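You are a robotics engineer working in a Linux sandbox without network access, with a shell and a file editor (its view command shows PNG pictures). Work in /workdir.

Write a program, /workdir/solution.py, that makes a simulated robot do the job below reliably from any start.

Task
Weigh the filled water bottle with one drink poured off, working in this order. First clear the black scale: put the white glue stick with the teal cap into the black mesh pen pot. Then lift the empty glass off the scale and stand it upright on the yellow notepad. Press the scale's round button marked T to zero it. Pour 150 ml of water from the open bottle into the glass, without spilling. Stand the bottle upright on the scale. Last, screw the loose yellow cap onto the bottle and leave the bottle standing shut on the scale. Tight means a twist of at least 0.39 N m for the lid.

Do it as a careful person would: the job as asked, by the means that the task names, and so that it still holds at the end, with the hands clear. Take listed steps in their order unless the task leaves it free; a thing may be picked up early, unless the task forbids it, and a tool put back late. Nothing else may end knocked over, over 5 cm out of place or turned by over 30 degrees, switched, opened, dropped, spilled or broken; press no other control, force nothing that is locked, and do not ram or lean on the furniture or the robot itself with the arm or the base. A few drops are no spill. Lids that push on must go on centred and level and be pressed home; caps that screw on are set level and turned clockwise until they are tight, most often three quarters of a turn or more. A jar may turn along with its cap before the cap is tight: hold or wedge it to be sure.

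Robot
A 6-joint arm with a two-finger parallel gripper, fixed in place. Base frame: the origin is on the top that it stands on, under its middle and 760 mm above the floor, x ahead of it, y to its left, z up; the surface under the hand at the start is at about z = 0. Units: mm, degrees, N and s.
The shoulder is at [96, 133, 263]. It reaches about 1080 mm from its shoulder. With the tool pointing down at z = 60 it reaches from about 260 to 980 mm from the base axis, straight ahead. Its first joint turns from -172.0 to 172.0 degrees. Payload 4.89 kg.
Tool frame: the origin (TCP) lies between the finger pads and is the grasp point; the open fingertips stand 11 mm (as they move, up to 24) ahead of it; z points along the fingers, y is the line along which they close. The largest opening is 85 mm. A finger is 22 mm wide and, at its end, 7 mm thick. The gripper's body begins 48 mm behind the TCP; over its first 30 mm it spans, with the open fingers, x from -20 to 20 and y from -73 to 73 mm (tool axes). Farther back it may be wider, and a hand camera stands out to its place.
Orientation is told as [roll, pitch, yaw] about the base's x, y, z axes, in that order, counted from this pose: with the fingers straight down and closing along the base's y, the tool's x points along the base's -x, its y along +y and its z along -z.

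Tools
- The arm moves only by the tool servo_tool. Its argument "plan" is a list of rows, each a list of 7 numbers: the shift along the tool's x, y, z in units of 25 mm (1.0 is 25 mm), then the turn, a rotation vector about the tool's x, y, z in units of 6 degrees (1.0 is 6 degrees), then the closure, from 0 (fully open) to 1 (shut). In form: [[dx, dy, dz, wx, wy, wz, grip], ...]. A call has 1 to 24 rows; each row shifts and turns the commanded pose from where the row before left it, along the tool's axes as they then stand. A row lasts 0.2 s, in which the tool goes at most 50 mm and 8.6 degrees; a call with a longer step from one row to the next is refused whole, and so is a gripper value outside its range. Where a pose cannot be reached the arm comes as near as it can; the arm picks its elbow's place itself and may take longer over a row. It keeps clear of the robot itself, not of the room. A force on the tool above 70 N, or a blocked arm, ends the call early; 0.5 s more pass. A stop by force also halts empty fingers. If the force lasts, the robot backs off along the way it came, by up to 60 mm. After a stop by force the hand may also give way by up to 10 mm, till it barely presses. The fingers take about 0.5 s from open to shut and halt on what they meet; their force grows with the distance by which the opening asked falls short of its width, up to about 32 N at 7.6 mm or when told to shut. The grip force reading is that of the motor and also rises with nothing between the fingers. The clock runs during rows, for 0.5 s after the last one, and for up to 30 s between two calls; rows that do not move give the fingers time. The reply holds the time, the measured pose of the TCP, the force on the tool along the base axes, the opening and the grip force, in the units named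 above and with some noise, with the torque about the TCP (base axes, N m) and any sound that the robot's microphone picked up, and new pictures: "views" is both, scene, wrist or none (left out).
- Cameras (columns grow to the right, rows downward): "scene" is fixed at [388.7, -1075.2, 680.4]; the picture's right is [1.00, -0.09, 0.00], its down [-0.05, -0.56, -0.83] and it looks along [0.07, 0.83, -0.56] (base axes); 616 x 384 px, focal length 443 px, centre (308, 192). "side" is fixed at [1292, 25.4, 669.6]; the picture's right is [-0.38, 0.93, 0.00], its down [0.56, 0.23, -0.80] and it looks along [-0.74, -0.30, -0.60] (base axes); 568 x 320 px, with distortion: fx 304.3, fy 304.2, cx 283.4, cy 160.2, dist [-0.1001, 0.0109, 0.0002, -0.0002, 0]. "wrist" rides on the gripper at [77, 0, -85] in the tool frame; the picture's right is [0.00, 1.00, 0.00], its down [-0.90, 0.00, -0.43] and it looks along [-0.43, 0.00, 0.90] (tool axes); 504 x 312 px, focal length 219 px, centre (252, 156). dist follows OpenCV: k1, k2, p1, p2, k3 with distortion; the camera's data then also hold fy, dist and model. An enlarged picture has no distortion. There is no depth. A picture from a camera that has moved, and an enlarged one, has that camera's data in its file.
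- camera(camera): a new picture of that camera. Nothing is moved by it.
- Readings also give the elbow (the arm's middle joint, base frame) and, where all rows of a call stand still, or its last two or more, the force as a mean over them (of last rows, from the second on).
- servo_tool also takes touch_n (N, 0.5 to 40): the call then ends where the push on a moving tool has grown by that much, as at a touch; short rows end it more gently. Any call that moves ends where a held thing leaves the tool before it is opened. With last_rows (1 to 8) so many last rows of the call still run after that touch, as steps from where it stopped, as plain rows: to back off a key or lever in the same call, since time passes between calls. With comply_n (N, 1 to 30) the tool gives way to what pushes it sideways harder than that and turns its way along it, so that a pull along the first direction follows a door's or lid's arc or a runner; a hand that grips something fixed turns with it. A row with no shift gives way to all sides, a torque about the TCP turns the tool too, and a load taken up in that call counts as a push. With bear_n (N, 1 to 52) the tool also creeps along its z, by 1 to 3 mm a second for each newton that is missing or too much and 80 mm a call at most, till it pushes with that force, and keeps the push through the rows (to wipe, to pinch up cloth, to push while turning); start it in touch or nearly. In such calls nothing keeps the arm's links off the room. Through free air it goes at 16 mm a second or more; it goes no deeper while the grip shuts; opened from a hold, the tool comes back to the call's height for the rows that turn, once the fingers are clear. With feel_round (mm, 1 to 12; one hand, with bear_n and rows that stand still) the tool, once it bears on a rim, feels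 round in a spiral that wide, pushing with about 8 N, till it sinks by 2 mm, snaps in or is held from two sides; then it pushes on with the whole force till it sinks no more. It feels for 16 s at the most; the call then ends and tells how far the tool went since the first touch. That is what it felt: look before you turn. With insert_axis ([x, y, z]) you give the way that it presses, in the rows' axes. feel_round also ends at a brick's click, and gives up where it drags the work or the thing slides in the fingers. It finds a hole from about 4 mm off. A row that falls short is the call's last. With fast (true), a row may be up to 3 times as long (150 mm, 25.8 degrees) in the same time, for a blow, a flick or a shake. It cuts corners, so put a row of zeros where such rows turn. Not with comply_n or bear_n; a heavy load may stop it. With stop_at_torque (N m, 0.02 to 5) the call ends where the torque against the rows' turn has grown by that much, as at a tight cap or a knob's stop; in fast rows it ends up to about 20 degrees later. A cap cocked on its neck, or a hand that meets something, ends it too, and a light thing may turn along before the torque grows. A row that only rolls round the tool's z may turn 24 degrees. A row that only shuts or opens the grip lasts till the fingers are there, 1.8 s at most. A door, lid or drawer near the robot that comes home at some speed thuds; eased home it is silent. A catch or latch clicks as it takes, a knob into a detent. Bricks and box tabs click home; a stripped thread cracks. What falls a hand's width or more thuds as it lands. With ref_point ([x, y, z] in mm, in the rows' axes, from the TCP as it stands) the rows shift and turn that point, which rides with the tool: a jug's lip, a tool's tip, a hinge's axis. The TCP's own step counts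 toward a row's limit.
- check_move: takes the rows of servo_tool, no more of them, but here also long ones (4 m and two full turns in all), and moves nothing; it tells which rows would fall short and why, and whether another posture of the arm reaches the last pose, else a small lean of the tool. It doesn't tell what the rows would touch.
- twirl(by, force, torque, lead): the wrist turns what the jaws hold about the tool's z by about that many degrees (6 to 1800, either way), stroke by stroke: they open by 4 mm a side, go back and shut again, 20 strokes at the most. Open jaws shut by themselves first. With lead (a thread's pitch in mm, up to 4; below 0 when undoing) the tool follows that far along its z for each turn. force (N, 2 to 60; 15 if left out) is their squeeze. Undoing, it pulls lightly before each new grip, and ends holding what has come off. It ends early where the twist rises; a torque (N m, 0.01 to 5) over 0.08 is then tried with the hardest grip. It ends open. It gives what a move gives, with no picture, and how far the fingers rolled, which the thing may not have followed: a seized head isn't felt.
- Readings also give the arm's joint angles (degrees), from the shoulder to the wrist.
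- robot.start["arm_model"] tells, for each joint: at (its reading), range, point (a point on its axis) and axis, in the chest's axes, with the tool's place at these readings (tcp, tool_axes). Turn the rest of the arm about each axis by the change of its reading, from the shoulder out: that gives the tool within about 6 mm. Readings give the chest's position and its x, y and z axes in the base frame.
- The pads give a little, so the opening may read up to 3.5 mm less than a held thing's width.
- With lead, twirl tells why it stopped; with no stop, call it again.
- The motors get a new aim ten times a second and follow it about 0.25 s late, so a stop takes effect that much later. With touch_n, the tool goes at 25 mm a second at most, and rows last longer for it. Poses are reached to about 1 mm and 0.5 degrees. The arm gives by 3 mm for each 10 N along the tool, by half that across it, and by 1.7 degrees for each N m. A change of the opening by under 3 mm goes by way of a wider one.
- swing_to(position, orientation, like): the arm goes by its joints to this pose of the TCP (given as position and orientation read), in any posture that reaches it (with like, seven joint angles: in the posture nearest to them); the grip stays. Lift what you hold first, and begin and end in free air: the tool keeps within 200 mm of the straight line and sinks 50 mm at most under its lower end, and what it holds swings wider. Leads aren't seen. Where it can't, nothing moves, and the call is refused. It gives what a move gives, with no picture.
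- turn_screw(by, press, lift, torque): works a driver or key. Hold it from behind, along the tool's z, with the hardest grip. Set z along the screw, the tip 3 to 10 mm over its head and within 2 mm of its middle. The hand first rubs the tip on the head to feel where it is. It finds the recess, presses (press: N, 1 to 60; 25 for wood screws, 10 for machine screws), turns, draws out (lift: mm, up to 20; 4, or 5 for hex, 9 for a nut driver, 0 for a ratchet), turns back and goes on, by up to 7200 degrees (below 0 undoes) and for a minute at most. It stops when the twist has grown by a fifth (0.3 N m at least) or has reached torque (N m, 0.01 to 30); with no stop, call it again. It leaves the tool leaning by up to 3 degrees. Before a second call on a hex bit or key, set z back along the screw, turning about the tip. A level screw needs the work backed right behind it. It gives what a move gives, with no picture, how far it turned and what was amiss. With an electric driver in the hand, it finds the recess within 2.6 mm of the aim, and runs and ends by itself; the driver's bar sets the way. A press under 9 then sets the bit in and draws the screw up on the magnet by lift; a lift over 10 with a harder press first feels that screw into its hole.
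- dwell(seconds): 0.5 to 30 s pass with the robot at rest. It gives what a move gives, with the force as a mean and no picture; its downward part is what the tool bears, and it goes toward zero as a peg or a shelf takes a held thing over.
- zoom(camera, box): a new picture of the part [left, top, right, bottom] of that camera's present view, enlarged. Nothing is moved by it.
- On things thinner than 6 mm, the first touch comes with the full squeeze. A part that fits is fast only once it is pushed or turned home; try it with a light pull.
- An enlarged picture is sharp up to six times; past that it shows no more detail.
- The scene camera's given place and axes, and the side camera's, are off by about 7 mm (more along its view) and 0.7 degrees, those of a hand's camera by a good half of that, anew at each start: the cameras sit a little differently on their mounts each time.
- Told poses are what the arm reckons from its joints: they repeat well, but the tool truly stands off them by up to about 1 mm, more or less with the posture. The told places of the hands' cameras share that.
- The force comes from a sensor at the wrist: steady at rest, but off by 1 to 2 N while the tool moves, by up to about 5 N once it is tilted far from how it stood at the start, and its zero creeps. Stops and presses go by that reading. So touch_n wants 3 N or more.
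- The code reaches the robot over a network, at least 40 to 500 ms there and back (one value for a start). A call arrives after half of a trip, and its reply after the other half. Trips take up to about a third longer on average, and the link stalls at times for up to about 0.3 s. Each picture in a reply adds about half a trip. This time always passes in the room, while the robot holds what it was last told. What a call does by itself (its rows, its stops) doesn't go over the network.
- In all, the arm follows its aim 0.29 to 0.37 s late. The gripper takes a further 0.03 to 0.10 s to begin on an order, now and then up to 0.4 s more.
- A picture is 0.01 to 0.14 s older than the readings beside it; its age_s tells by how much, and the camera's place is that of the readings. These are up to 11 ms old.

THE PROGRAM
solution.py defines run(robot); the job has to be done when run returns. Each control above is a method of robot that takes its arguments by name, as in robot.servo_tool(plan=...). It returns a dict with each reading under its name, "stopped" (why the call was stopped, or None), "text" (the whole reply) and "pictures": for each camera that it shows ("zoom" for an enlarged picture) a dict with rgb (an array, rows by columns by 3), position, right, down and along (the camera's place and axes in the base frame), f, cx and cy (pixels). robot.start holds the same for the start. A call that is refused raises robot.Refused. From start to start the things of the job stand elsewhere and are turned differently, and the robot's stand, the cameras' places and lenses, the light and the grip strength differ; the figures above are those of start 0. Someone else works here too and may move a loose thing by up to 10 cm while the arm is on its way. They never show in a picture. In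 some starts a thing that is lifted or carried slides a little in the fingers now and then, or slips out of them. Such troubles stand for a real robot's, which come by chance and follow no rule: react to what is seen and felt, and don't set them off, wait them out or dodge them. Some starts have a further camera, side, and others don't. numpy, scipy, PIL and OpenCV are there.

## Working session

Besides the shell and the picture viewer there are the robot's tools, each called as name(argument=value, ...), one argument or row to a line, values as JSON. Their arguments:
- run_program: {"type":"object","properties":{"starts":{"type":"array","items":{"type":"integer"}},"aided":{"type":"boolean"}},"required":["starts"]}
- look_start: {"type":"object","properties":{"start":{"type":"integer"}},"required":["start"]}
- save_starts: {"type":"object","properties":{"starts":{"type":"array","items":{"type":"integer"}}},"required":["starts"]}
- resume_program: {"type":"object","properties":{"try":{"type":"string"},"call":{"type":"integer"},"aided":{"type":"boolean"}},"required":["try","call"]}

Start 0 reads:
time_s: 0.0
position: [458.3, 31.3, 422.9]
orientation: [-0.1, 0.0, 0.0]
ft_force: [0.0, 0.0, 0.0]
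moment: [0.0, 0.0, 0.0]
width: 85.1
grip_force: 0.0
joint angles: [-15.0, -15.8, 0.0, 106.8, 91.1, 90.1, -15.0]
elbow: [-50.0, 37.1, 672.1]
chest position: [0.1, 0.0, 263.1]
chest axes: [[1.0, 0.0, 0.0], [0.0, 1.0, 0.0], [0.0, 0.0, 1.0]]
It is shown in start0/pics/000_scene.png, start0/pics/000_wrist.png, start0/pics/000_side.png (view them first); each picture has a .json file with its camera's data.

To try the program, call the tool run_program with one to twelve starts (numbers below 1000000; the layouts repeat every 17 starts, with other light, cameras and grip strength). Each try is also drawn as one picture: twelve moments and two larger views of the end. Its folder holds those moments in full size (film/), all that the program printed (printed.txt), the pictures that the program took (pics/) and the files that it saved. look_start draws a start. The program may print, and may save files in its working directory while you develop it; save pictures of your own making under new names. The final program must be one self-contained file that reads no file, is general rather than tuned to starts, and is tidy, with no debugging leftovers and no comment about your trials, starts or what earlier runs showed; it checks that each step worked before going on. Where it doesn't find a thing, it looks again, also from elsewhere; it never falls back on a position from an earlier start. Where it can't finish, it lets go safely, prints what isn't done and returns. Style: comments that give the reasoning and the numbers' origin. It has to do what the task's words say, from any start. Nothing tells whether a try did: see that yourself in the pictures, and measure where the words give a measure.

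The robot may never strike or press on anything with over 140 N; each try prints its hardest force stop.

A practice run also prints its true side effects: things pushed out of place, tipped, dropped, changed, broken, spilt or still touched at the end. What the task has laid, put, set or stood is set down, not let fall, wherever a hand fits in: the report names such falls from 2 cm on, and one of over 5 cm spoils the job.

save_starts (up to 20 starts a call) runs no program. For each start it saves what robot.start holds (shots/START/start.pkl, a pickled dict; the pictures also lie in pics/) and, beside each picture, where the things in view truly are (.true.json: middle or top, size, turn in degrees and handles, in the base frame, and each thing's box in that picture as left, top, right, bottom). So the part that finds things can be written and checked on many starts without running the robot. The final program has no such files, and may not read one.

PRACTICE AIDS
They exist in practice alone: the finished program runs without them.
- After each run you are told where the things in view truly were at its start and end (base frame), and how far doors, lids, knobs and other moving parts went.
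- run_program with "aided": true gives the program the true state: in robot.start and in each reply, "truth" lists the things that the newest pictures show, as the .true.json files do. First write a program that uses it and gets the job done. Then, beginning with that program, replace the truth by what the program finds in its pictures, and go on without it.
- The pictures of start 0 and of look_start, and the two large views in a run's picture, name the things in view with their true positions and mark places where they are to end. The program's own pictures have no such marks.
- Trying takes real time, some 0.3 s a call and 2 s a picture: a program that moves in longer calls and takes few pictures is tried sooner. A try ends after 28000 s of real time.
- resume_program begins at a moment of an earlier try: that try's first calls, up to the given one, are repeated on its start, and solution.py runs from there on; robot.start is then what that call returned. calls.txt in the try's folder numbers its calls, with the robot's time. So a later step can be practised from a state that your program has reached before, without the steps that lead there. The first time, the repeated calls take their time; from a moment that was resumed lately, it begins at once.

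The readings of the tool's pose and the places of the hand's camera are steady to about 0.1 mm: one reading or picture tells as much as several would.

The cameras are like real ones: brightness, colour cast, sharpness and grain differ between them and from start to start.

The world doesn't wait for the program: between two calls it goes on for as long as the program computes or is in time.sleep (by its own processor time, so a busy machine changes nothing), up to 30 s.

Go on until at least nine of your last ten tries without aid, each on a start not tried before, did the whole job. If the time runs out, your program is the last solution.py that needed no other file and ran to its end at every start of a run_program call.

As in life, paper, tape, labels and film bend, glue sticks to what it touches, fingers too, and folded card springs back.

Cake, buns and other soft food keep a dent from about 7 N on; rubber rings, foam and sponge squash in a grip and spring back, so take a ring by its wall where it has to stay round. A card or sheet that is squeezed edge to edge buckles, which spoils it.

```bash
cd /workdir; ls -laR . | head -50; cat start0/pics/*.json; nproc; python3 -V; free -g
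```

```text
.:
total 16
drwxr-xr-x  4 agent agent 4096 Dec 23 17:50 .
drwxr-xr-x 22 root  root  4096 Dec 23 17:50 ..
drwxr-xr-x  2 agent agent 4096 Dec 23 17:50 pics
drwxr-xr-x  3 agent agent 4096 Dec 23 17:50 start0

./pics:
total 8
drwxr-xr-x 2 agent agent 4096 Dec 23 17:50 .
drwxr-xr-x 4 agent agent 4096 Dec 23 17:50 ..

./start0:
total 12
drwxr-xr-x 3 agent agent 4096 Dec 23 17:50 .
drwxr-xr-x 4 agent agent 4096 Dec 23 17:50 ..
drwxr-xr-x 2 agent agent 4096 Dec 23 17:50 pics

./start0/pics:
total 924
drwxr-xr-x 2 agent agent   4096 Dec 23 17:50 .
drwxr-xr-x 3 agent agent   4096 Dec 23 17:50 ..
-rw-r--r-- 1 agent agent    196 Jan  1  1970 000_scene.json
-rw-r--r-- 1 agent agent 386529 Jan  1  1970 000_scene.png
-rw-r--r-- 1 agent agent    271 Jan  1  1970 000_side.json
-rw-r--r-- 1 agent agent 261661 Jan  1  1970 000_side.png
-rw-r--r-- 1 agent agent    189 Jan  1  1970 000_wrist.json
-rw-r--r-- 1 agent agent 274003 Jan  1  1970 000_wrist.png
{"position": [388.7, -1075.2, 680.4], "right": [0.9962, -0.0871, 0.0], "down": [-0.0485, -0.5551, -0.8304], "along": [0.0723, 0.8272, -0.5572], "f": 443.2, "cx": 308.0, "cy": 192.0, "age_s": 0.07}{"position": [1292.0, 25.4, 669.6], "right": [-0.3752, 0.9269, 0.0], "down": [0.5567, 0.2254, -0.7995], "along": [-0.7411, -0.3, -0.6006], "f": 304.3, "cx": 283.4, "cy": 160.2, "fy": 304.2, "dist": [-0.1001, 0.0109, 0.0002, -0.0002, 0], "model": "radial", "age_s": 0.069}{"position": [380.7, 32.2, 507.0], "right": [0.0002, 1.0, -0.0011], "down": [0.903, 0.0004, 0.4296], "along": [0.4296, -0.0011, -0.903], "f": 218.9, "cx": 252.0, "cy": 156.0, "age_s": 0.08}2
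Python 3.13.15
               total        used        free      shared  buff/cache   available
Mem:               3           0           3           0           0           3
Swap:              0           0           0
```

View /workdir/start0/pics/000_scene.png

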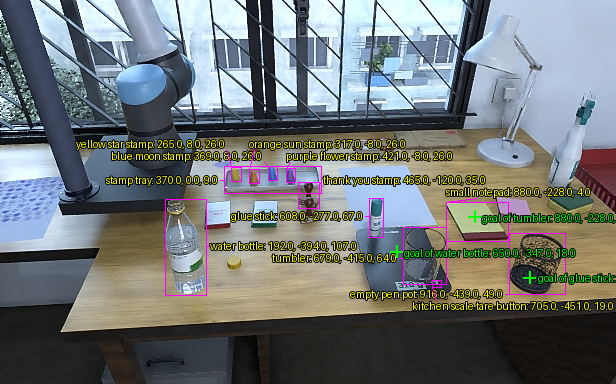

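View /workdir/start0/pics/000_wrist.png

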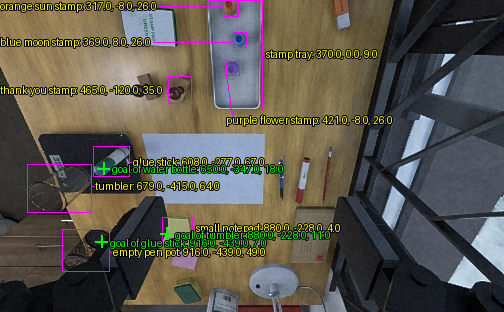

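View /workdir/start0/pics/000_side.png

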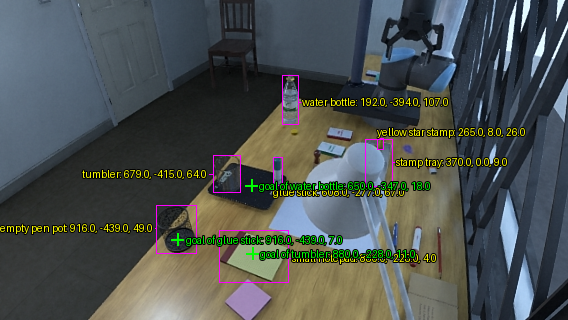

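save_starts(
  starts=[0,1,2,3,4,5,6,7,8,9,10,11,12,13,14,15,16],
)

```text
shots/0: start.pkl, pics/000_scene.true.json, pics/000_wrist.true.json, pics/000_side.true.json
shots/1: start.pkl, pics/000_scene.true.json, pics/000_wrist.true.json, pics/000_side.true.json
shots/2: start.pkl, pics/000_scene.true.json, pics/000_wrist.true.json, pics/000_side.true.json
shots/3: start.pkl, pics/000_scene.true.json, pics/000_wrist.true.json, pics/000_side.true.json
shots/4: start.pkl, pics/000_scene.true.json, pics/000_wrist.true.json, pics/000_side.true.json
shots/5: start.pkl, pics/000_scene.true.json, pics/000_wrist.true.json, pics/000_side.true.json
shots/6: start.pkl, pics/000_scene.true.json, pics/000_wrist.true.json, pics/000_side.true.json
shots/7: start.pkl, pics/000_scene.true.json, pics/000_wrist.true.json, pics/000_side.true.json
shots/8: start.pkl, pics/000_scene.true.json, pics/000_wrist.true.json, pics/000_side.true.json
shots/9: start.pkl, pics/000_scene.true.json, pics/000_wrist.true.json, pics/000_side.true.json
shots/10: start.pkl, pics/000_scene.true.json, pics/000_wrist.true.json, pics/000_side.true.json
shots/11: start.pkl, pics/000_scene.true.json, pics/000_wrist.true.json, pics/000_side.true.json
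shots/12: start.pkl, pics/000_scene.true.json, pics/000_wrist.true.json, pics/000_side.true.json
shots/13: start.pkl, pics/000_scene.true.json, pics/000_wrist.true.json, pics/000_side.true.json
shots/14: start.pkl, pics/000_scene.true.json, pics/000_wrist.true.json, pics/000_side.true.json
shots/15: start.pkl, pics/000_scene.true.json, pics/000_wrist.true.json, pics/000_side.true.json
shots/16: start.pkl, pics/000_scene.true.json, pics/000_wrist.true.json, pics/000_side.true.json
```

```bash
cd /workdir; ls -R shots/0; cat shots/0/pics/000_scene.true.json; echo; python3 -c "
import pickle
d=pickle.load(open('shots/0/start.pkl','rb'))
for k,v in d.items():
    if k=='pictures':
        for c,p in v.items(): print(c,{a:(b if a!='rgb' else b.shape) for a,b in p.items()})
    else: print(k,v)
"; pip list 2>/dev/null
```

```text
shots/0:
pics
start.pkl

shots/0/pics:
000_scene.json
000_scene.png
000_scene.true.json
000_side.json
000_side.png
000_side.true.json
000_wrist.json
000_wrist.png
000_wrist.true.json
{"time_s": 0.0, "things": [{"name": "glue stick", "centre": [608.0, -277.0, 67.0], "size": [25.0, 24.0, 97.0], "yaw": 17.0, "tilt": 0, "foot_top_z": [18.0, 115.0], "box": [369, 198, 383, 237]}, {"name": "empty pen pot", "centre": [916.0, -439.0, 49.0], "size": [80.0, 80.0, 98.0], "yaw": -174.0, "tilt": 0, "foot_top_z": [0.0, 98.0], "box": [509, 233, 565, 294]}, {"name": "tumbler", "centre": [679.0, -415.0, 64.0], "size": [80.0, 78.0, 92.0], "yaw": -112.0, "tilt": 0, "foot_top_z": [18.0, 110.0], "box": [403, 227, 446, 284]}, {"name": "small notepad", "centre": [880.0, -228.0, 4.0], "size": [105.0, 148.0, 8.0], "yaw": 179.0, "tilt": 0, "foot_top_z": [0.0, 8.0], "box": [446, 202, 508, 241]}, {"name": "kitchen scale tare button", "centre": [705.0, -451.0, 19.0], "handles":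 [[705.0, -451.0, 21.0]], "moves": "slides", "axis": [0.0, 0.0, -1.0], "now": -0.0, "shut_open": [0.0, 2.0], "box": [432, 280, 441, 287]}, {"name": "water bottle", "centre": [192.0, -394.0, 107.0], "size": [64.0, 64.0, 213.0], "yaw": 92.0, "tilt": 0, "foot_top_z": [0.0, 213.0], "box": [165, 199, 206, 295]}, {"name": "kitchen scale pan", "top": [650.0, -347.0, 18.0], "size": [146.0, 140.0], "yaw": 0.0}, {"name": "purple flower stamp", "centre": [421.0, -8.0, 26.0], "size": [26.0, 25.0, 40.0], "yaw": 75.0, "tilt": 0, "foot_top_z": [6.0, 46.0], "box": [286, 168, 295, 182]}, {"name": "blue moon stamp", "centre": [369.0, 8.0, 26.0], "size": [26.0, 25.0, 40.0], "yaw": 50.0, "tilt": 0, "foot_top_z": [6.0, 46.0], "box": [268, 166, 277, 180]}, {"name": "orange sun stamp", "centre": [317.0, -8.0, 26.0], "size": [26.0, 25.0, 40.0], "yaw": 25.0, "tilt": 0, "foot_top_z": [6.0, 46.0], "box": [249, 169, 259, 183]}, {"name": "thank you stamp", "centre": [465.0, -120.0, 35.0], "size": [52.0, 26.0, 69.0], "yaw": -27.0, "tilt": 0, "foot_top_z": [0.0, 69.0], "box": [298, 182, 319, 208]}, {"name": "stamp tray", "centre": [370.0, 0.0, 9.0], "size": [270.0, 100.0, 18.0], "yaw": 0.0, "tilt": 0, "foot_top_z": [0.0, 18.0], "box": [224, 166, 321, 193]}, {"name": "yellow star stamp", "centre": [265.0, 8.0, 26.0], "size": [26.0, 25.0, 40.0], "yaw": 0.0, "tilt": 0, "foot_top_z": [6.0, 46.0], "box": [231, 167, 241, 181]}]}
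stopped None
text time_s: 0.0
position: [458.3, 31.3, 422.9]
orientation: [-0.1, 0.0, 0.0]
ft_force: [0.0, 0.0, 0.0]
moment: [0.0, 0.0, 0.0]
width: 85.1
grip_force: 0.0
joint angles: [-15.0, -15.8, 0.0, 106.8, 91.1, 90.1, -15.0]
elbow: [-50.0, 37.1, 672.1]
chest position: [0.1, 0.0, 263.1]
chest axes: [[1.0, 0.0, 0.0], [0.0, 1.0, 0.0], [0.0, 0.0, 1.0]]
time_s 0.0
position [458.3, 31.3, 422.9]
orientation [-0.1, 0.0, 0.0]
ft_force [0.0, 0.0, 0.0]
moment [0.0, 0.0, 0.0]
width 85.1
grip_force 0.0
joint angles [-15.0, -15.8, 0.0, 106.8, 91.1, 90.1, -15.0]
elbow [-50.0, 37.1, 672.1]
chest position [0.1, 0.0, 263.1]
chest axes [[1.0, 0.0, 0.0], [0.0, 1.0, 0.0], [0.0, 0.0, 1.0]]
scene {'position': array([  388.7, -1075.2,   680.4]), 'right': array([ 0.9962, -0.0871,  0.    ]), 'down': array([-0.0485, -0.5551, -0.8304]), 'along': array([ 0.0723,  0.8272, -0.5572]), 'f': 443.2, 'cx': 308.0, 'cy': 192.0, 'age_s': 0.07, 'rgb': (384, 616, 3)}
wrist {'position': array([380.7,  32.2, 507. ]), 'right': array([ 2.0e-04,  1.0e+00, -1.1e-03]), 'down': array([9.030e-01, 4.000e-04, 4.296e-01]), 'along': array([ 0.4296, -0.0011, -0.903 ]), 'f': 218.9, 'cx': 252.0, 'cy': 156.0, 'age_s': 0.08, 'rgb': (312, 504, 3)}
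side {'position': array([1292. ,   25.4,  669.6]), 'right': array([-0.3752,  0.9269,  0.    ]), 'down': array([ 0.5567,  0.2254, -0.7995]), 'along': array([-0.7411, -0.3   , -0.6006]), 'f': 304.3, 'cx': 283.4, 'cy': 160.2, 'fy': 304.2, 'dist': array([-0.1001,  0.0109,  0.0002, -0.0002,  0.    ]), 'model': 'radial', 'age_s': 0.069, 'rgb': (320, 568, 3)}
arm_model {'at': [-15.04, -15.8, 0.0, 106.83, 91.09, 90.08, -15.0], 'range': [[-170.0, 170.0], [-95.0, 112.0], [0.0, 0.0], [2.0, 164.0], [-66.0, 273.0], [-170.0, 170.0], [-175.0, 175.0]], 'point': [[60.0, 0.0, 0.0], [95.8, 133.3, 0.0], [95.8, 133.3, 0.0], [-49.9, 36.8, 409.0], [328.6, -64.9, 401.9], [361.5, 57.7, 401.9], [458.2, 31.6, 302.0]], 'axis': [[0.0, 0.0, 1.0], [0.2594, 0.9658, 0.0], [0.0, 0.0, 0.0], [0.2594, 0.9658, 0.0], [-0.2594, -0.9658, 0.0], [-0.9658, 0.2594, -0.001], [0.0006, -0.0016, -1.0]], 'slides': [False, False, False, False, False, False, False], 'tcp': [458.3, 31.4, 160.0], 'tool_axes': [[-1.0, 0.0007, -0.0006], [0.0007, 1.0, -0.0016], [0.0006, -0.0016, -1.0]]}
```

```bash
cd /workdir; cat > show_truth.py <<'E'
import json,glob,sys,pickle
for s in range(17):
    T={}
    for c in ('scene','wrist','side'):
        try: d=json.load(open(f'shots/{s}/pics/000_{c}.true.json'))
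        except: continue
        for t in d['things']: T[t['name']]=t
    st=pickle.load(open(f'shots/{s}/start.pkl','rb'))
    print('START',s,st['position'],st['orientation'],st['joint angles'],st['chest position'],[ (c,p['rgb'].shape,p['f'],p['position'].tolist(),p.get('dist')) for c,p in st['pictures'].items()] if 'pictures' in st else [(c,st[c]['rgb'].shape,st[c]['f'],st[c]['position'].tolist()) for c in ('scene','wrist','side') if c in st])
    for n,t in T.items():
        if 'stamp' in n: continue
        print('   ',n,t.get('centre',t.get('top')),t.get('size'),t.get('yaw'),t.get('foot_top_z'))
E
python3 show_truth.py; python3 -c "
import cv2,scipy,numpy,PIL;print(cv2.__version__,scipy.__version__,numpy.__version__,PIL.__version__)"; python3 -c "import matplotlib; print('mpl')"; python3 -c "import torch"; python3 -c "import sklearn"; which gcc g++
```

```text
START 0 [458.3, 31.3, 422.9] [-0.1, 0.0, 0.0] [-15.0, -15.8, 0.0, 106.8, 91.1, 90.1, -15.0] [0.1, 0.0, 263.1] [('scene', (384, 616, 3), 443.2, [388.7, -1075.2, 680.4], None), ('wrist', (312, 504, 3), 218.9, [380.7, 32.2, 507.0], None), ('side', (320, 568, 3), 304.3, [1292.0, 25.4, 669.6], array([-0.1001,  0.0109,  0.0002, -0.0002,  0.    ]))]
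    glue stick [608.0, -277.0, 67.0] [25.0, 24.0, 97.0] 17.0 [18.0, 115.0]
    empty pen pot [916.0, -439.0, 49.0] [80.0, 80.0, 98.0] -174.0 [0.0, 98.0]
    tumbler [679.0, -415.0, 64.0] [80.0, 78.0, 92.0] -112.0 [18.0, 110.0]
    small notepad [880.0, -228.0, 4.0] [105.0, 148.0, 8.0] 179.0 [0.0, 8.0]
    kitchen scale tare button [705.0, -451.0, 19.0] None None None
    water bottle [192.0, -394.0, 107.0] [64.0, 64.0, 213.0] 92.0 [0.0, 213.0]
    kitchen scale pan [650.0, -347.0, 18.0] [146.0, 140.0] 0.0 None
START 1 [305.9, -558.7, 344.2] [0.0, 0.0, 0.0] [-78.9, 15.4, 0.0, 87.3, 102.7, 90.0, -78.9] [0.0, -0.0, 263.1] [('scene', (384, 616, 3), 349.8, [1247.3, -132.9, 784.8], None), ('wrist', (312, 504, 3), 218.9, [230.0, -558.8, 428.3], None), ('side', (320, 568, 3), 360.7, [943.7, -862.1, 836.4], array([-0.1001,  0.0109,  0.0002, -0.0002,  0.    ]))]
    glue stick [582.0, -413.0, 67.0] [25.0, 24.0, 97.0] -108.0 [18.0, 115.0]
    empty pen pot [949.0, -427.0, 49.0] [80.0, 80.0, 98.0] 53.0 [0.0, 98.0]
    tumbler [613.0, -329.0, 64.0] [80.0, 78.0, 92.0] -73.0 [18.0, 110.0]
    small notepad [875.0, -135.0, 4.0] [105.0, 148.0, 8.0] 3.0 [0.0, 8.0]
    kitchen scale tare button [705.0, -451.0, 19.0] None None None
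    water bottle [314.0, -426.0, 107.0] [64.0, 64.0, 213.0] 149.0 [0.0, 213.0]
    kitchen scale pan [650.0, -347.0, 18.0] [146.0, 140.0] 0.0 None
    lid [280.0, -340.0, 7.0] [32.0, 32.0, 13.0] 0.0 [0.0, 13.0]
START 2 [493.5, -235.7, 377.5] [-0.1, 0.0, 0.0] [-44.2, -1.5, 0.0, 101.5, 100.1, 90.1, -44.3] [0.1, 0.1, 263.0] [('scene', (384, 616, 3), 240.9, [224.2, -648.5, 745.2], None), ('wrist', (312, 504, 3), 218.9, [417.4, -236.0, 461.4], None), ('side', (320, 568, 3), 396.2, [-184.3, -923.9, 1093.4], array([-0.1001,  0.0109,  0.0002, -0.0002,  0.    ]))]
    glue stick [614.0, -277.0, 67.0] [25.0, 24.0, 97.0] 170.0 [18.0, 115.0]
    empty pen pot [936.0, -315.0, 49.0] [80.0, 80.0, 98.0] 48.0 [0.0, 98.0]
    tumbler [559.0, -374.0, 64.0] [80.0, 78.0, 92.0] -172.0 [18.0, 110.0]
    small notepad [795.0, -282.0, 4.0] [105.0, 148.0, 8.0] -4.0 [0.0, 8.0]
    kitchen scale tare button [655.0, -451.0, 19.0] None None None
    water bottle [331.0, -295.0, 107.0] [64.0, 64.0, 213.0] -157.0 [0.0, 213.0]
    kitchen scale pan [600.0, -347.0, 18.0] [146.0, 140.0] 0.0 None
    kitchen scale [600.0, -365.0, 9.0] [170.0, 220.0, 18.0] 0.0 [0.0, 18.0]
    lid of the green ink pad [300.0, -165.0, 10.0] [60.0, 99.0, 12.0] -3.0 [4.0, 16.0]
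    green ink pad [298.0, -165.0, 6.0] [64.0, 95.0, 12.0] -3.0 [0.0, 12.0]
    blank sheet [625.0, -85.0, 0.0] None None None
START 3 [284.7, -481.0, 439.7] [0.1, 0.1, -0.1] [-79.6, 3.0, 0.0, 87.8, 90.7, 90.1, -79.5] [-0.0, 0.0, 262.9] [('scene', (384, 616, 3), 443.4, [365.3, -1036.7, 851.3], None), ('wrist', (312, 504, 3), 218.9, [207.6, -480.2, 523.8], None), ('side', (320, 568, 3), 279.5, [1257.7, -98.9, 851.0], array([-0.1001,  0.0109,  0.0002, -0.0002,  0.    ]))]
    glue stick [611.0, -272.0, 67.0] [25.0, 24.0, 97.0] 7.0 [18.0, 115.0]
    empty pen pot [997.0, -387.0, 49.0] [80.0, 80.0, 98.0] 0.0 [0.0, 98.0]
    tumbler [622.0, -353.0, 64.0] [80.0, 78.0, 92.0] 97.0 [18.0, 110.0]
    small notepad [875.0, -135.0, 4.0] [105.0, 148.0, 8.0] 3.0 [0.0, 8.0]
    kitchen scale tare button [705.0, -451.0, 19.0] None None None
    water bottle [174.0, -397.0, 107.0] [64.0, 64.0, 213.0] 89.0 [0.0, 213.0]
    kitchen scale pan [650.0, -347.0, 18.0] [146.0, 140.0] 0.0 None
START 4 [588.8, 53.2, 416.6] [0.0, 0.0, 0.0] [-8.8, 3.2, 0.0, 91.0, 94.2, 90.0, -8.8] [-0.1, -0.1, 263.1] [('scene', (384, 616, 3), 527.5, [-789.6, -856.8, 1248.2], None), ('wrist', (312, 504, 3), 218.9, [513.1, 53.0, 500.8], None), ('side', (320, 568, 3), 396.2, [171.6, -1284.9, 1018.8], array([-0.1001,  0.0109,  0.0002, -0.0002,  0.    ]))]
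    glue stick [688.0, -345.0, 67.0] [25.0, 24.0, 97.0] -126.0 [18.0, 115.0]
    empty pen pot [1069.0, -378.0, 49.0] [80.0, 80.0, 98.0] 31.0 [0.0, 98.0]
    tumbler [640.0, -249.0, 64.0] [80.0, 78.0, 92.0] 74.0 [18.0, 110.0]
    small notepad [875.0, -85.0, 4.0] [105.0, 148.0, 8.0] 3.0 [0.0, 8.0]
    water bottle [166.0, -307.0, 107.0] [64.0, 64.0, 213.0] -105.0 [0.0, 213.0]
    kitchen scale pan [650.0, -297.0, 18.0] [146.0, 140.0] 0.0 None
    blank sheet [675.0, -35.0, 0.0] None None None
    pen [700.0, 160.0, 5.0] [142.0, 12.0, 10.0] 4.0 [0.0, 10.0]
START 5 [491.0, 17.7, 448.1] [0.0, 0.0, 0.0] [-15.8, -11.1, 0.0, 99.6, 88.5, 90.0, -15.8] [-0.0, 0.2, 263.1] [('scene', (384, 616, 3), 491.9, [117.2, -821.6, 886.7], None), ('wrist', (312, 504, 3), 218.9, [414.5, 17.2, 532.4], None), ('side', (320, 568, 3), 391.6, [706.6, -1027.5, 780.2], array([-0.1001,  0.0109,  0.0002, -0.0002,  0.    ]))]
    glue stick [619.0, -375.0, 67.0] [25.0, 24.0, 97.0] -166.0 [18.0, 115.0]
    empty pen pot [1059.0, -286.0, 49.0] [80.0, 80.0, 98.0] -58.0 [0.0, 98.0]
    tumbler [624.0, -254.0, 64.0] [80.0, 78.0, 92.0] -36.0 [18.0, 110.0]
    small notepad [825.0, -85.0, 4.0] [105.0, 148.0, 8.0] 3.0 [0.0, 8.0]
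    kitchen scale tare button [655.0, -401.0, 19.0] None None None
    water bottle [445.0, -310.0, 107.0] [64.0, 64.0, 213.0] -26.0 [0.0, 213.0]
    kitchen scale pan [600.0, -297.0, 18.0] [146.0, 140.0] 0.0 None
START 6 [530.5, -131.7, 379.4] [0.0, 0.0, 0.0] [-31.6, -2.2, 0.0, 102.0, 99.7, 90.0, -31.6] [-0.1, 0.0, 262.9] [('scene', (384, 616, 3), 464.5, [1257.4, -519.0, 708.3], None), ('wrist', (312, 504, 3), 218.9, [453.7, -132.3, 463.4], None), ('side', (320, 568, 3), 396.2, [294.2, -849.3, 917.7], array([-0.1001,  0.0109,  0.0002, -0.0002,  0.    ]))]
    glue stick [686.0, -390.0, 67.0] [25.0, 24.0, 97.0] 101.0 [18.0, 115.0]
    empty pen pot [827.0, -421.0, 49.0] [80.0, 80.0, 98.0] -88.0 [0.0, 98.0]
    tumbler [611.0, -298.0, 64.0] [80.0, 78.0, 92.0] -114.0 [18.0, 110.0]
    small notepad [875.0, -135.0, 4.0] [105.0, 148.0, 8.0] 3.0 [0.0, 8.0]
    kitchen scale tare button [705.0, -451.0, 19.0] None None None
    water bottle [364.0, -293.0, 107.0] [64.0, 64.0, 213.0] 138.0 [0.0, 213.0]
    kitchen scale pan [650.0, -347.0, 18.0] [146.0, 140.0] 0.0 None
    blank sheet [675.0, -85.0, 0.0] None None None
    lid of the green ink pad [350.0, -165.0, 10.0] [60.0, 99.0, 12.0] -3.0 [4.0, 16.0]
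    green ink pad [348.0, -165.0, 6.0] [64.0, 95.0, 12.0] -3.0 [0.0, 12.0]
START 7 [253.2, -536.7, 423.7] [0.0, 0.0, 0.0] [-83.8, 8.5, 0.0, 84.1, 92.6, 90.0, -83.8] [-0.1, 0.0, 263.0] [('scene', (384, 616, 3), 527.5, [786.8, -792.1, 996.9], None), ('wrist', (312, 504, 3), 218.9, [175.6, -536.6, 507.9], None), ('side', (320, 568, 3), 396.2, [300.4, -1037.3, 1280.9], array([-0.1001,  0.0109,  0.0002, -0.0002,  0.    ]))]
    glue stick [683.0, -389.0, 67.0] [25.0, 24.0, 97.0] -39.0 [18.0, 115.0]
    empty pen pot [924.0, -375.0, 49.0] [80.0, 80.0, 98.0] -179.0 [0.0, 98.0]
    tumbler [610.0, -379.0, 64.0] [80.0, 78.0, 92.0] 84.0 [18.0, 110.0]
    small notepad [875.0, -135.0, 4.0] [105.0, 148.0, 8.0] 3.0 [0.0, 8.0]
    kitchen scale tare button [705.0, -451.0, 19.0] None None None
    water bottle [360.0, -368.0, 107.0] [64.0, 64.0, 213.0] 141.0 [0.0, 213.0]
    kitchen scale pan [650.0, -347.0, 18.0] [146.0, 140.0] 0.0 None
START 8 [375.5, -319.6, 396.6] [0.0, 0.0, 0.0] [-62.7, -8.2, 0.0, 104.8, 96.6, 90.0, -62.7] [-0.0, -0.0, 262.9] [('scene', (384, 616, 3), 527.5, [934.2, -975.9, 860.0], None), ('wrist', (312, 504, 3), 218.9, [299.0, -318.5, 481.1], None), ('side', (320, 568, 3), 390.9, [1407.7, 152.0, 1095.0], array([-0.1001,  0.0109,  0.0002, -0.0002,  0.    ]))]
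    glue stick [671.0, -422.0, 67.0] [25.0, 24.0, 97.0] -78.0 [18.0, 115.0]
    empty pen pot [821.0, -384.0, 49.0] [80.0, 80.0, 98.0] -142.0 [0.0, 98.0]
    tumbler [629.0, -328.0, 64.0] [80.0, 78.0, 92.0] 118.0 [18.0, 110.0]
    small notepad [976.0, -337.0, 4.0] [105.0, 148.0, 8.0] 79.0 [0.0, 8.0]
    kitchen scale tare button [705.0, -451.0, 19.0] None None None
    water bottle [508.0, -466.0, 107.0] [64.0, 64.0, 213.0] 18.0 [0.0, 213.0]
    kitchen scale pan [650.0, -347.0, 18.0] [146.0, 140.0] 0.0 None
    lid [280.0, -340.0, 7.0] [32.0, 32.0, 13.0] 0.0 [0.0, 13.0]
    lid of the green ink pad [350.0, -165.0, 10.0] [60.0, 99.0, 12.0] -3.0 [4.0, 16.0]
    green ink pad [348.0, -165.0, 6.0] [64.0, 95.0, 12.0] -3.0 [0.0, 12.0]
    lid of the red ink pad [230.0, -160.0, 10.0] [60.0, 99.0, 12.0] 4.0 [4.0, 16.0]
    red ink pad [228.0, -160.0, 6.0] [64.0, 95.0, 12.0] 4.0 [0.0, 12.0]
START 9 [472.0, -42.3, 392.1] [0.0, -0.1, 0.0] [-24.8, -13.4, 0.0, 109.6, 96.3, 90.0, -24.7] [-0.0, -0.2, 263.1] [('scene', (384, 616, 3), 312.4, [224.1, -646.0, 746.1], None), ('wrist', (312, 504, 3), 218.9, [394.3, -42.9, 476.2], None), ('side', (320, 568, 3), 374.6, [-2.4, -533.3, 967.6], array([-0.1001,  0.0109,  0.0002, -0.0002,  0.    ]))]
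    glue stick [646.0, -350.0, 67.0] [25.0, 24.0, 97.0] 53.0 [18.0, 115.0]
    empty pen pot [1051.0, -310.0, 49.0] [80.0, 80.0, 98.0] 160.0 [0.0, 98.0]
    tumbler [562.0, -259.0, 64.0] [80.0, 78.0, 92.0] -137.0 [18.0, 110.0]
    small notepad [825.0, -85.0, 4.0] [105.0, 148.0, 8.0] 3.0 [0.0, 8.0]
    kitchen scale tare button [655.0, -401.0, 19.0] None None None
    water bottle [437.0, -253.0, 107.0] [64.0, 64.0, 213.0] -139.0 [0.0, 213.0]
    kitchen scale pan [600.0, -297.0, 18.0] [146.0, 140.0] 0.0 None
    blank sheet [625.0, -35.0, 0.0] None None None
    lid of the green ink pad [300.0, -115.0, 10.0] [60.0, 99.0, 12.0] -3.0 [4.0, 16.0]
    green ink pad [298.0, -115.0, 6.0] [64.0, 95.0, 12.0] -3.0 [0.0, 12.0]
START 10 [395.5, -334.9, 449.8] [0.0, 0.0, 0.0] [-61.4, -5.1, 0.0, 94.3, 89.2, 90.0, -61.3] [-0.2, 0.0, 263.0] [('scene', (384, 616, 3), 527.5, [-151.1, -741.9, 776.6], None), ('wrist', (312, 504, 3), 218.9, [318.1, -333.8, 533.8], None), ('side', (320, 568, 3), 396.2, [978.9, -801.9, 776.4], array([-0.1001,  0.0109,  0.0002, -0.0002,  0.    ]))]
    glue stick [596.0, -241.0, 67.0] [25.0, 24.0, 97.0] -121.0 [18.0, 115.0]
    empty pen pot [747.0, -290.0, 49.0] [80.0, 80.0, 98.0] 90.0 [0.0, 98.0]
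    tumbler [552.0, -358.0, 64.0] [80.0, 78.0, 92.0] 107.0 [18.0, 110.0]
    small notepad [825.0, -85.0, 4.0] [105.0, 148.0, 8.0] 3.0 [0.0, 8.0]
    kitchen scale tare button [655.0, -401.0, 19.0] None None None
    water bottle [316.0, -243.0, 107.0] [64.0, 64.0, 213.0] 49.0 [0.0, 213.0]
    kitchen scale pan [600.0, -297.0, 18.0] [146.0, 140.0] 0.0 None
START 11 [153.1, -487.8, 367.1] [0.0, 0.0, 0.0] [-94.8, -0.8, 0.0, 102.4, 101.7, 90.0, -94.8] [-0.1, 0.0, 263.1] [('scene', (384, 616, 3), 324.4, [1116.2, -343.6, 904.0], None), ('wrist', (312, 504, 3), 218.9, [76.3, -488.3, 451.2], None), ('side', (320, 568, 3), 396.2, [284.6, -896.1, 904.4], array([-0.1001,  0.0109,  0.0002, -0.0002,  0.    ]))]
    glue stick [696.0, -330.0, 67.0] [25.0, 24.0, 97.0] -82.0 [18.0, 115.0]
    empty pen pot [814.0, -432.0, 49.0] [80.0, 80.0, 98.0] 85.0 [0.0, 98.0]
    tumbler [619.0, -396.0, 64.0] [80.0, 78.0, 92.0] 103.0 [18.0, 110.0]
    small notepad [886.0, -305.0, 4.0] [105.0, 148.0, 8.0] -93.0 [0.0, 8.0]
    kitchen scale tare button [705.0, -451.0, 19.0] None None None
    water bottle [364.0, -435.0, 107.0] [64.0, 64.0, 213.0] 139.0 [0.0, 213.0]
    kitchen scale pan [650.0, -347.0, 18.0] [146.0, 140.0] 0.0 None
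    lid [280.0, -340.0, 7.0] [32.0, 32.0, 13.0] 0.0 [0.0, 13.0]
START 12 [195.7, -429.5, 382.8] [-0.1, 0.0, 0.1] [-89.8, -7.8, 0.0, 106.5, 98.8, 90.0, -89.9] [0.0, 0.1, 262.9] [('scene', (384, 616, 3), 520.7, [760.0, -847.4, 922.2], None), ('wrist', (312, 504, 3), 218.9, [118.8, -428.4, 466.7], None), ('side', (320, 568, 3), 282.4, [1126.0, -266.6, 922.2], array([-0.1001,  0.0109,  0.0002, -0.0002,  0.    ]))]
    glue stick [699.0, -387.0, 67.0] [25.0, 24.0, 97.0] 37.0 [18.0, 115.0]
    empty pen pot [901.0, -438.0, 49.0] [80.0, 80.0, 98.0] 16.0 [0.0, 98.0]
    tumbler [608.0, -382.0, 64.0] [80.0, 78.0, 92.0] 152.0 [18.0, 110.0]
    small notepad [875.0, -135.0, 4.0] [105.0, 148.0, 8.0] 3.0 [0.0, 8.0]
    kitchen scale tare button [705.0, -451.0, 19.0] None None None
    water bottle [394.0, -463.0, 107.0] [64.0, 64.0, 213.0] 140.0 [0.0, 213.0]
    kitchen scale pan [650.0, -347.0, 18.0] [146.0, 140.0] 0.0 None
    lid [280.0, -340.0, 7.0] [32.0, 32.0, 13.0] 0.0 [0.0, 13.0]
START 13 [565.6, -299.6, 383.9] [0.0, 0.0, 0.0] [-43.8, 11.3, 0.0, 86.5, 97.9, 90.0, -43.8] [0.1, 0.1, 263.0] [('scene', (384, 616, 3), 469.7, [328.7, -850.2, 905.1], None), ('wrist', (312, 504, 3), 218.9, [487.9, -298.8, 466.9], None), ('side', (320, 568, 3), 366.5, [1109.2, -759.1, 738.0], array([-0.1001,  0.0109,  0.0002, -0.0002,  0.    ]))]
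    glue stick [672.0, -389.0, 67.0] [25.0, 24.0, 97.0] 6.0 [18.0, 115.0]
    empty pen pot [954.0, -326.0, 49.0] [80.0, 80.0, 98.0] 123.0 [0.0, 98.0]
    tumbler [614.0, -304.0, 64.0] [80.0, 78.0, 92.0] 18.0 [18.0, 110.0]
    small notepad [875.0, -135.0, 4.0] [105.0, 148.0, 8.0] 3.0 [0.0, 8.0]
    kitchen scale tare button [705.0, -451.0, 19.0] None None None
    water bottle [249.0, -424.0, 107.0] [64.0, 64.0, 213.0] 95.0 [0.0, 213.0]
    kitchen scale pan [650.0, -347.0, 18.0] [146.0, 140.0] 0.0 None
    kitchen scale [650.0, -365.0, 9.0] [170.0, 220.0, 18.0] 0.0 [0.0, 18.0]
    lid of the green ink pad [350.0, -165.0, 10.0] [60.0, 99.0, 12.0] -3.0 [4.0, 16.0]
START 14 [368.7, -352.4, 367.0] [0.0, 0.0, 0.0] [-65.4, -4.8, 0.0, 106.2, 101.5, 90.0, -65.4] [-0.0, 0.0, 263.1] [('scene', (384, 616, 3), 245.8, [223.3, -646.0, 585.7], None), ('wrist', (312, 504, 3), 218.9, [292.2, -353.1, 451.1], None), ('side', (320, 568, 3), 314.5, [1325.0, -57.1, 757.8], array([-0.1001,  0.0109,  0.0002, -0.0002,  0.    ]))]
    glue stick [625.0, -219.0, 67.0] [25.0, 24.0, 97.0] 16.0 [18.0, 115.0]
    empty pen pot [1025.0, -347.0, 49.0] [80.0, 80.0, 98.0] -91.0 [0.0, 98.0]
    tumbler [568.0, -319.0, 64.0] [80.0, 78.0, 92.0] -13.0 [18.0, 110.0]
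    small notepad [825.0, -85.0, 4.0] [105.0, 148.0, 8.0] 3.0 [0.0, 8.0]
    kitchen scale tare button [655.0, -401.0, 19.0] None None None
    water bottle [406.0, -395.0, 107.0] [64.0, 64.0, 213.0] -162.0 [0.0, 213.0]
    kitchen scale pan [600.0, -297.0, 18.0] [146.0, 140.0] 0.0 None
    lid [230.0, -290.0, 7.0] [32.0, 32.0, 13.0] 0.0 [0.0, 13.0]
    kitchen scale [600.0, -315.0, 9.0] [170.0, 220.0, 18.0] 0.0 [0.0, 18.0]
    lid of the green ink pad [300.0, -115.0, 10.0] [60.0, 99.0, 12.0] -3.0 [4.0, 16.0]
    green ink pad [298.0, -115.0, 6.0] [64.0, 95.0, 12.0] -3.0 [0.0, 12.0]
START 15 [339.0, -400.1, 345.4] [0.0, 0.0, 0.0] [-71.1, -1.3, 0.0, 106.2, 104.8, 90.0, -71.0] [0.1, 0.1, 263.1] [('scene', (384, 616, 3), 527.5, [89.8, -734.6, 905.9], None), ('wrist', (312, 504, 3), 218.9, [261.4, -400.2, 429.7], None), ('side', (320, 568, 3), 396.2, [-375.7, -704.7, 1581.7], array([-0.1001,  0.0109,  0.0002, -0.0002,  0.    ]))]
    glue stick [601.0, -416.0, 67.0] [25.0, 24.0, 97.0] 78.0 [18.0, 115.0]
    empty pen pot [810.0, -369.0, 49.0] [80.0, 80.0, 98.0] -113.0 [0.0, 98.0]
    tumbler [681.0, -388.0, 64.0] [80.0, 78.0, 92.0] 109.0 [18.0, 110.0]
    small notepad [875.0, -135.0, 4.0] [105.0, 148.0, 8.0] 3.0 [0.0, 8.0]
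    kitchen scale tare button [705.0, -451.0, 19.0] None None None
    water bottle [357.0, -271.0, 107.0] [64.0, 64.0, 213.0] -66.0 [0.0, 213.0]
    kitchen scale pan [650.0, -347.0, 18.0] [146.0, 140.0] 0.0 None
    lid [280.0, -340.0, 7.0] [32.0, 32.0, 13.0] 0.0 [0.0, 13.0]
    lid of the green ink pad [350.0, -165.0, 10.0] [60.0, 99.0, 12.0] -3.0 [4.0, 16.0]
    green ink pad [348.0, -165.0, 6.0] [64.0, 95.0, 12.0] -3.0 [0.0, 12.0]
    lid of the red ink pad [230.0, -160.0, 10.0] [60.0, 99.0, 12.0] 4.0 [4.0, 16.0]
    red ink pad [228.0, -160.0, 6.0] [64.0, 95.0, 12.0] 4.0 [0.0, 12.0]
START 16 [587.4, -194.2, 373.6] [0.1, 0.1, 0.0] [-34.0, 8.1, 0.0, 91.8, 99.9, 90.0, -34.0] [-0.0, -0.1, 263.0] [('scene', (384, 616, 3), 527.5, [1150.3, -811.9, 1151.3], None), ('wrist', (312, 504, 3), 218.9, [510.3, -193.4, 457.7], None), ('side', (320, 568, 3), 396.2, [-114.2, -593.6, 893.9], array([-0.1001,  0.0109,  0.0002, -0.0002,  0.    ]))]
    glue stick [666.0, -319.0, 67.0] [25.0, 24.0, 97.0] 97.0 [18.0, 115.0]
    empty pen pot [773.0, -353.0, 49.0] [80.0, 80.0, 98.0] 53.0 [0.0, 98.0]
    tumbler [593.0, -412.0, 64.0] [80.0, 78.0, 92.0] -73.0 [18.0, 110.0]
    small notepad [825.0, -135.0, 4.0] [105.0, 148.0, 8.0] 3.0 [0.0, 8.0]
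    kitchen scale tare button [655.0, -451.0, 19.0] None None None
    water bottle [450.0, -441.0, 107.0] [64.0, 64.0, 213.0] -30.0 [0.0, 213.0]
    kitchen scale pan [600.0, -347.0, 18.0] [146.0, 140.0] 0.0 None
    blank sheet [625.0, -85.0, 0.0] None None None
    kitchen scale [600.0, -365.0, 9.0] [170.0, 220.0, 18.0] 0.0 [0.0, 18.0]
4.12.0 1.16.1 2.3.5 12.3.0Traceback (most recent call last):
  File "<string>", line 1, in <module>
    import matplotlib; print('mpl')
    ^^^^^^^^^^^^^^^^^
ModuleNotFoundError: No module named 'matplotlib'
Traceback (most recent call last):
  File "<string>", line 1, in <module>
    import torch
ModuleNotFoundError: No module named 'torch'
Traceback (most recent call last):
  File "<string>", line 1, in <module>
    import sklearn
ModuleNotFoundError: No module named 'sklearn'
which: no gcc in (/usr/local/sbin:/usr/local/bin:/usr/sbin:/usr/bin:/sbin:/bin)
which: no g++ in (/usr/local/sbin:/usr/local/bin:/usr/sbin:/usr/bin:/sbin:/bin)
```

```bash
cd /workdir; mkdir -p v; python3 -c "
from PIL import Image
import pickle
for part,rng in enumerate([range(0,6),range(6,12),range(12,17)]):
    W=Image.new('RGB',(640*2,400*3))
    for i,s in enumerate(rng):
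        st=pickle.load(open(f'shots/{s}/start.pkl','rb'))
        p=st['pictures']['scene'] if 'pictures' in st else st['scene']
        W.paste(Image.fromarray(p['rgb']),((i%2)*640,(i//2)*400))
    W.save(f'v/scenes{part}.png')
"
```

```text
(no output)
```

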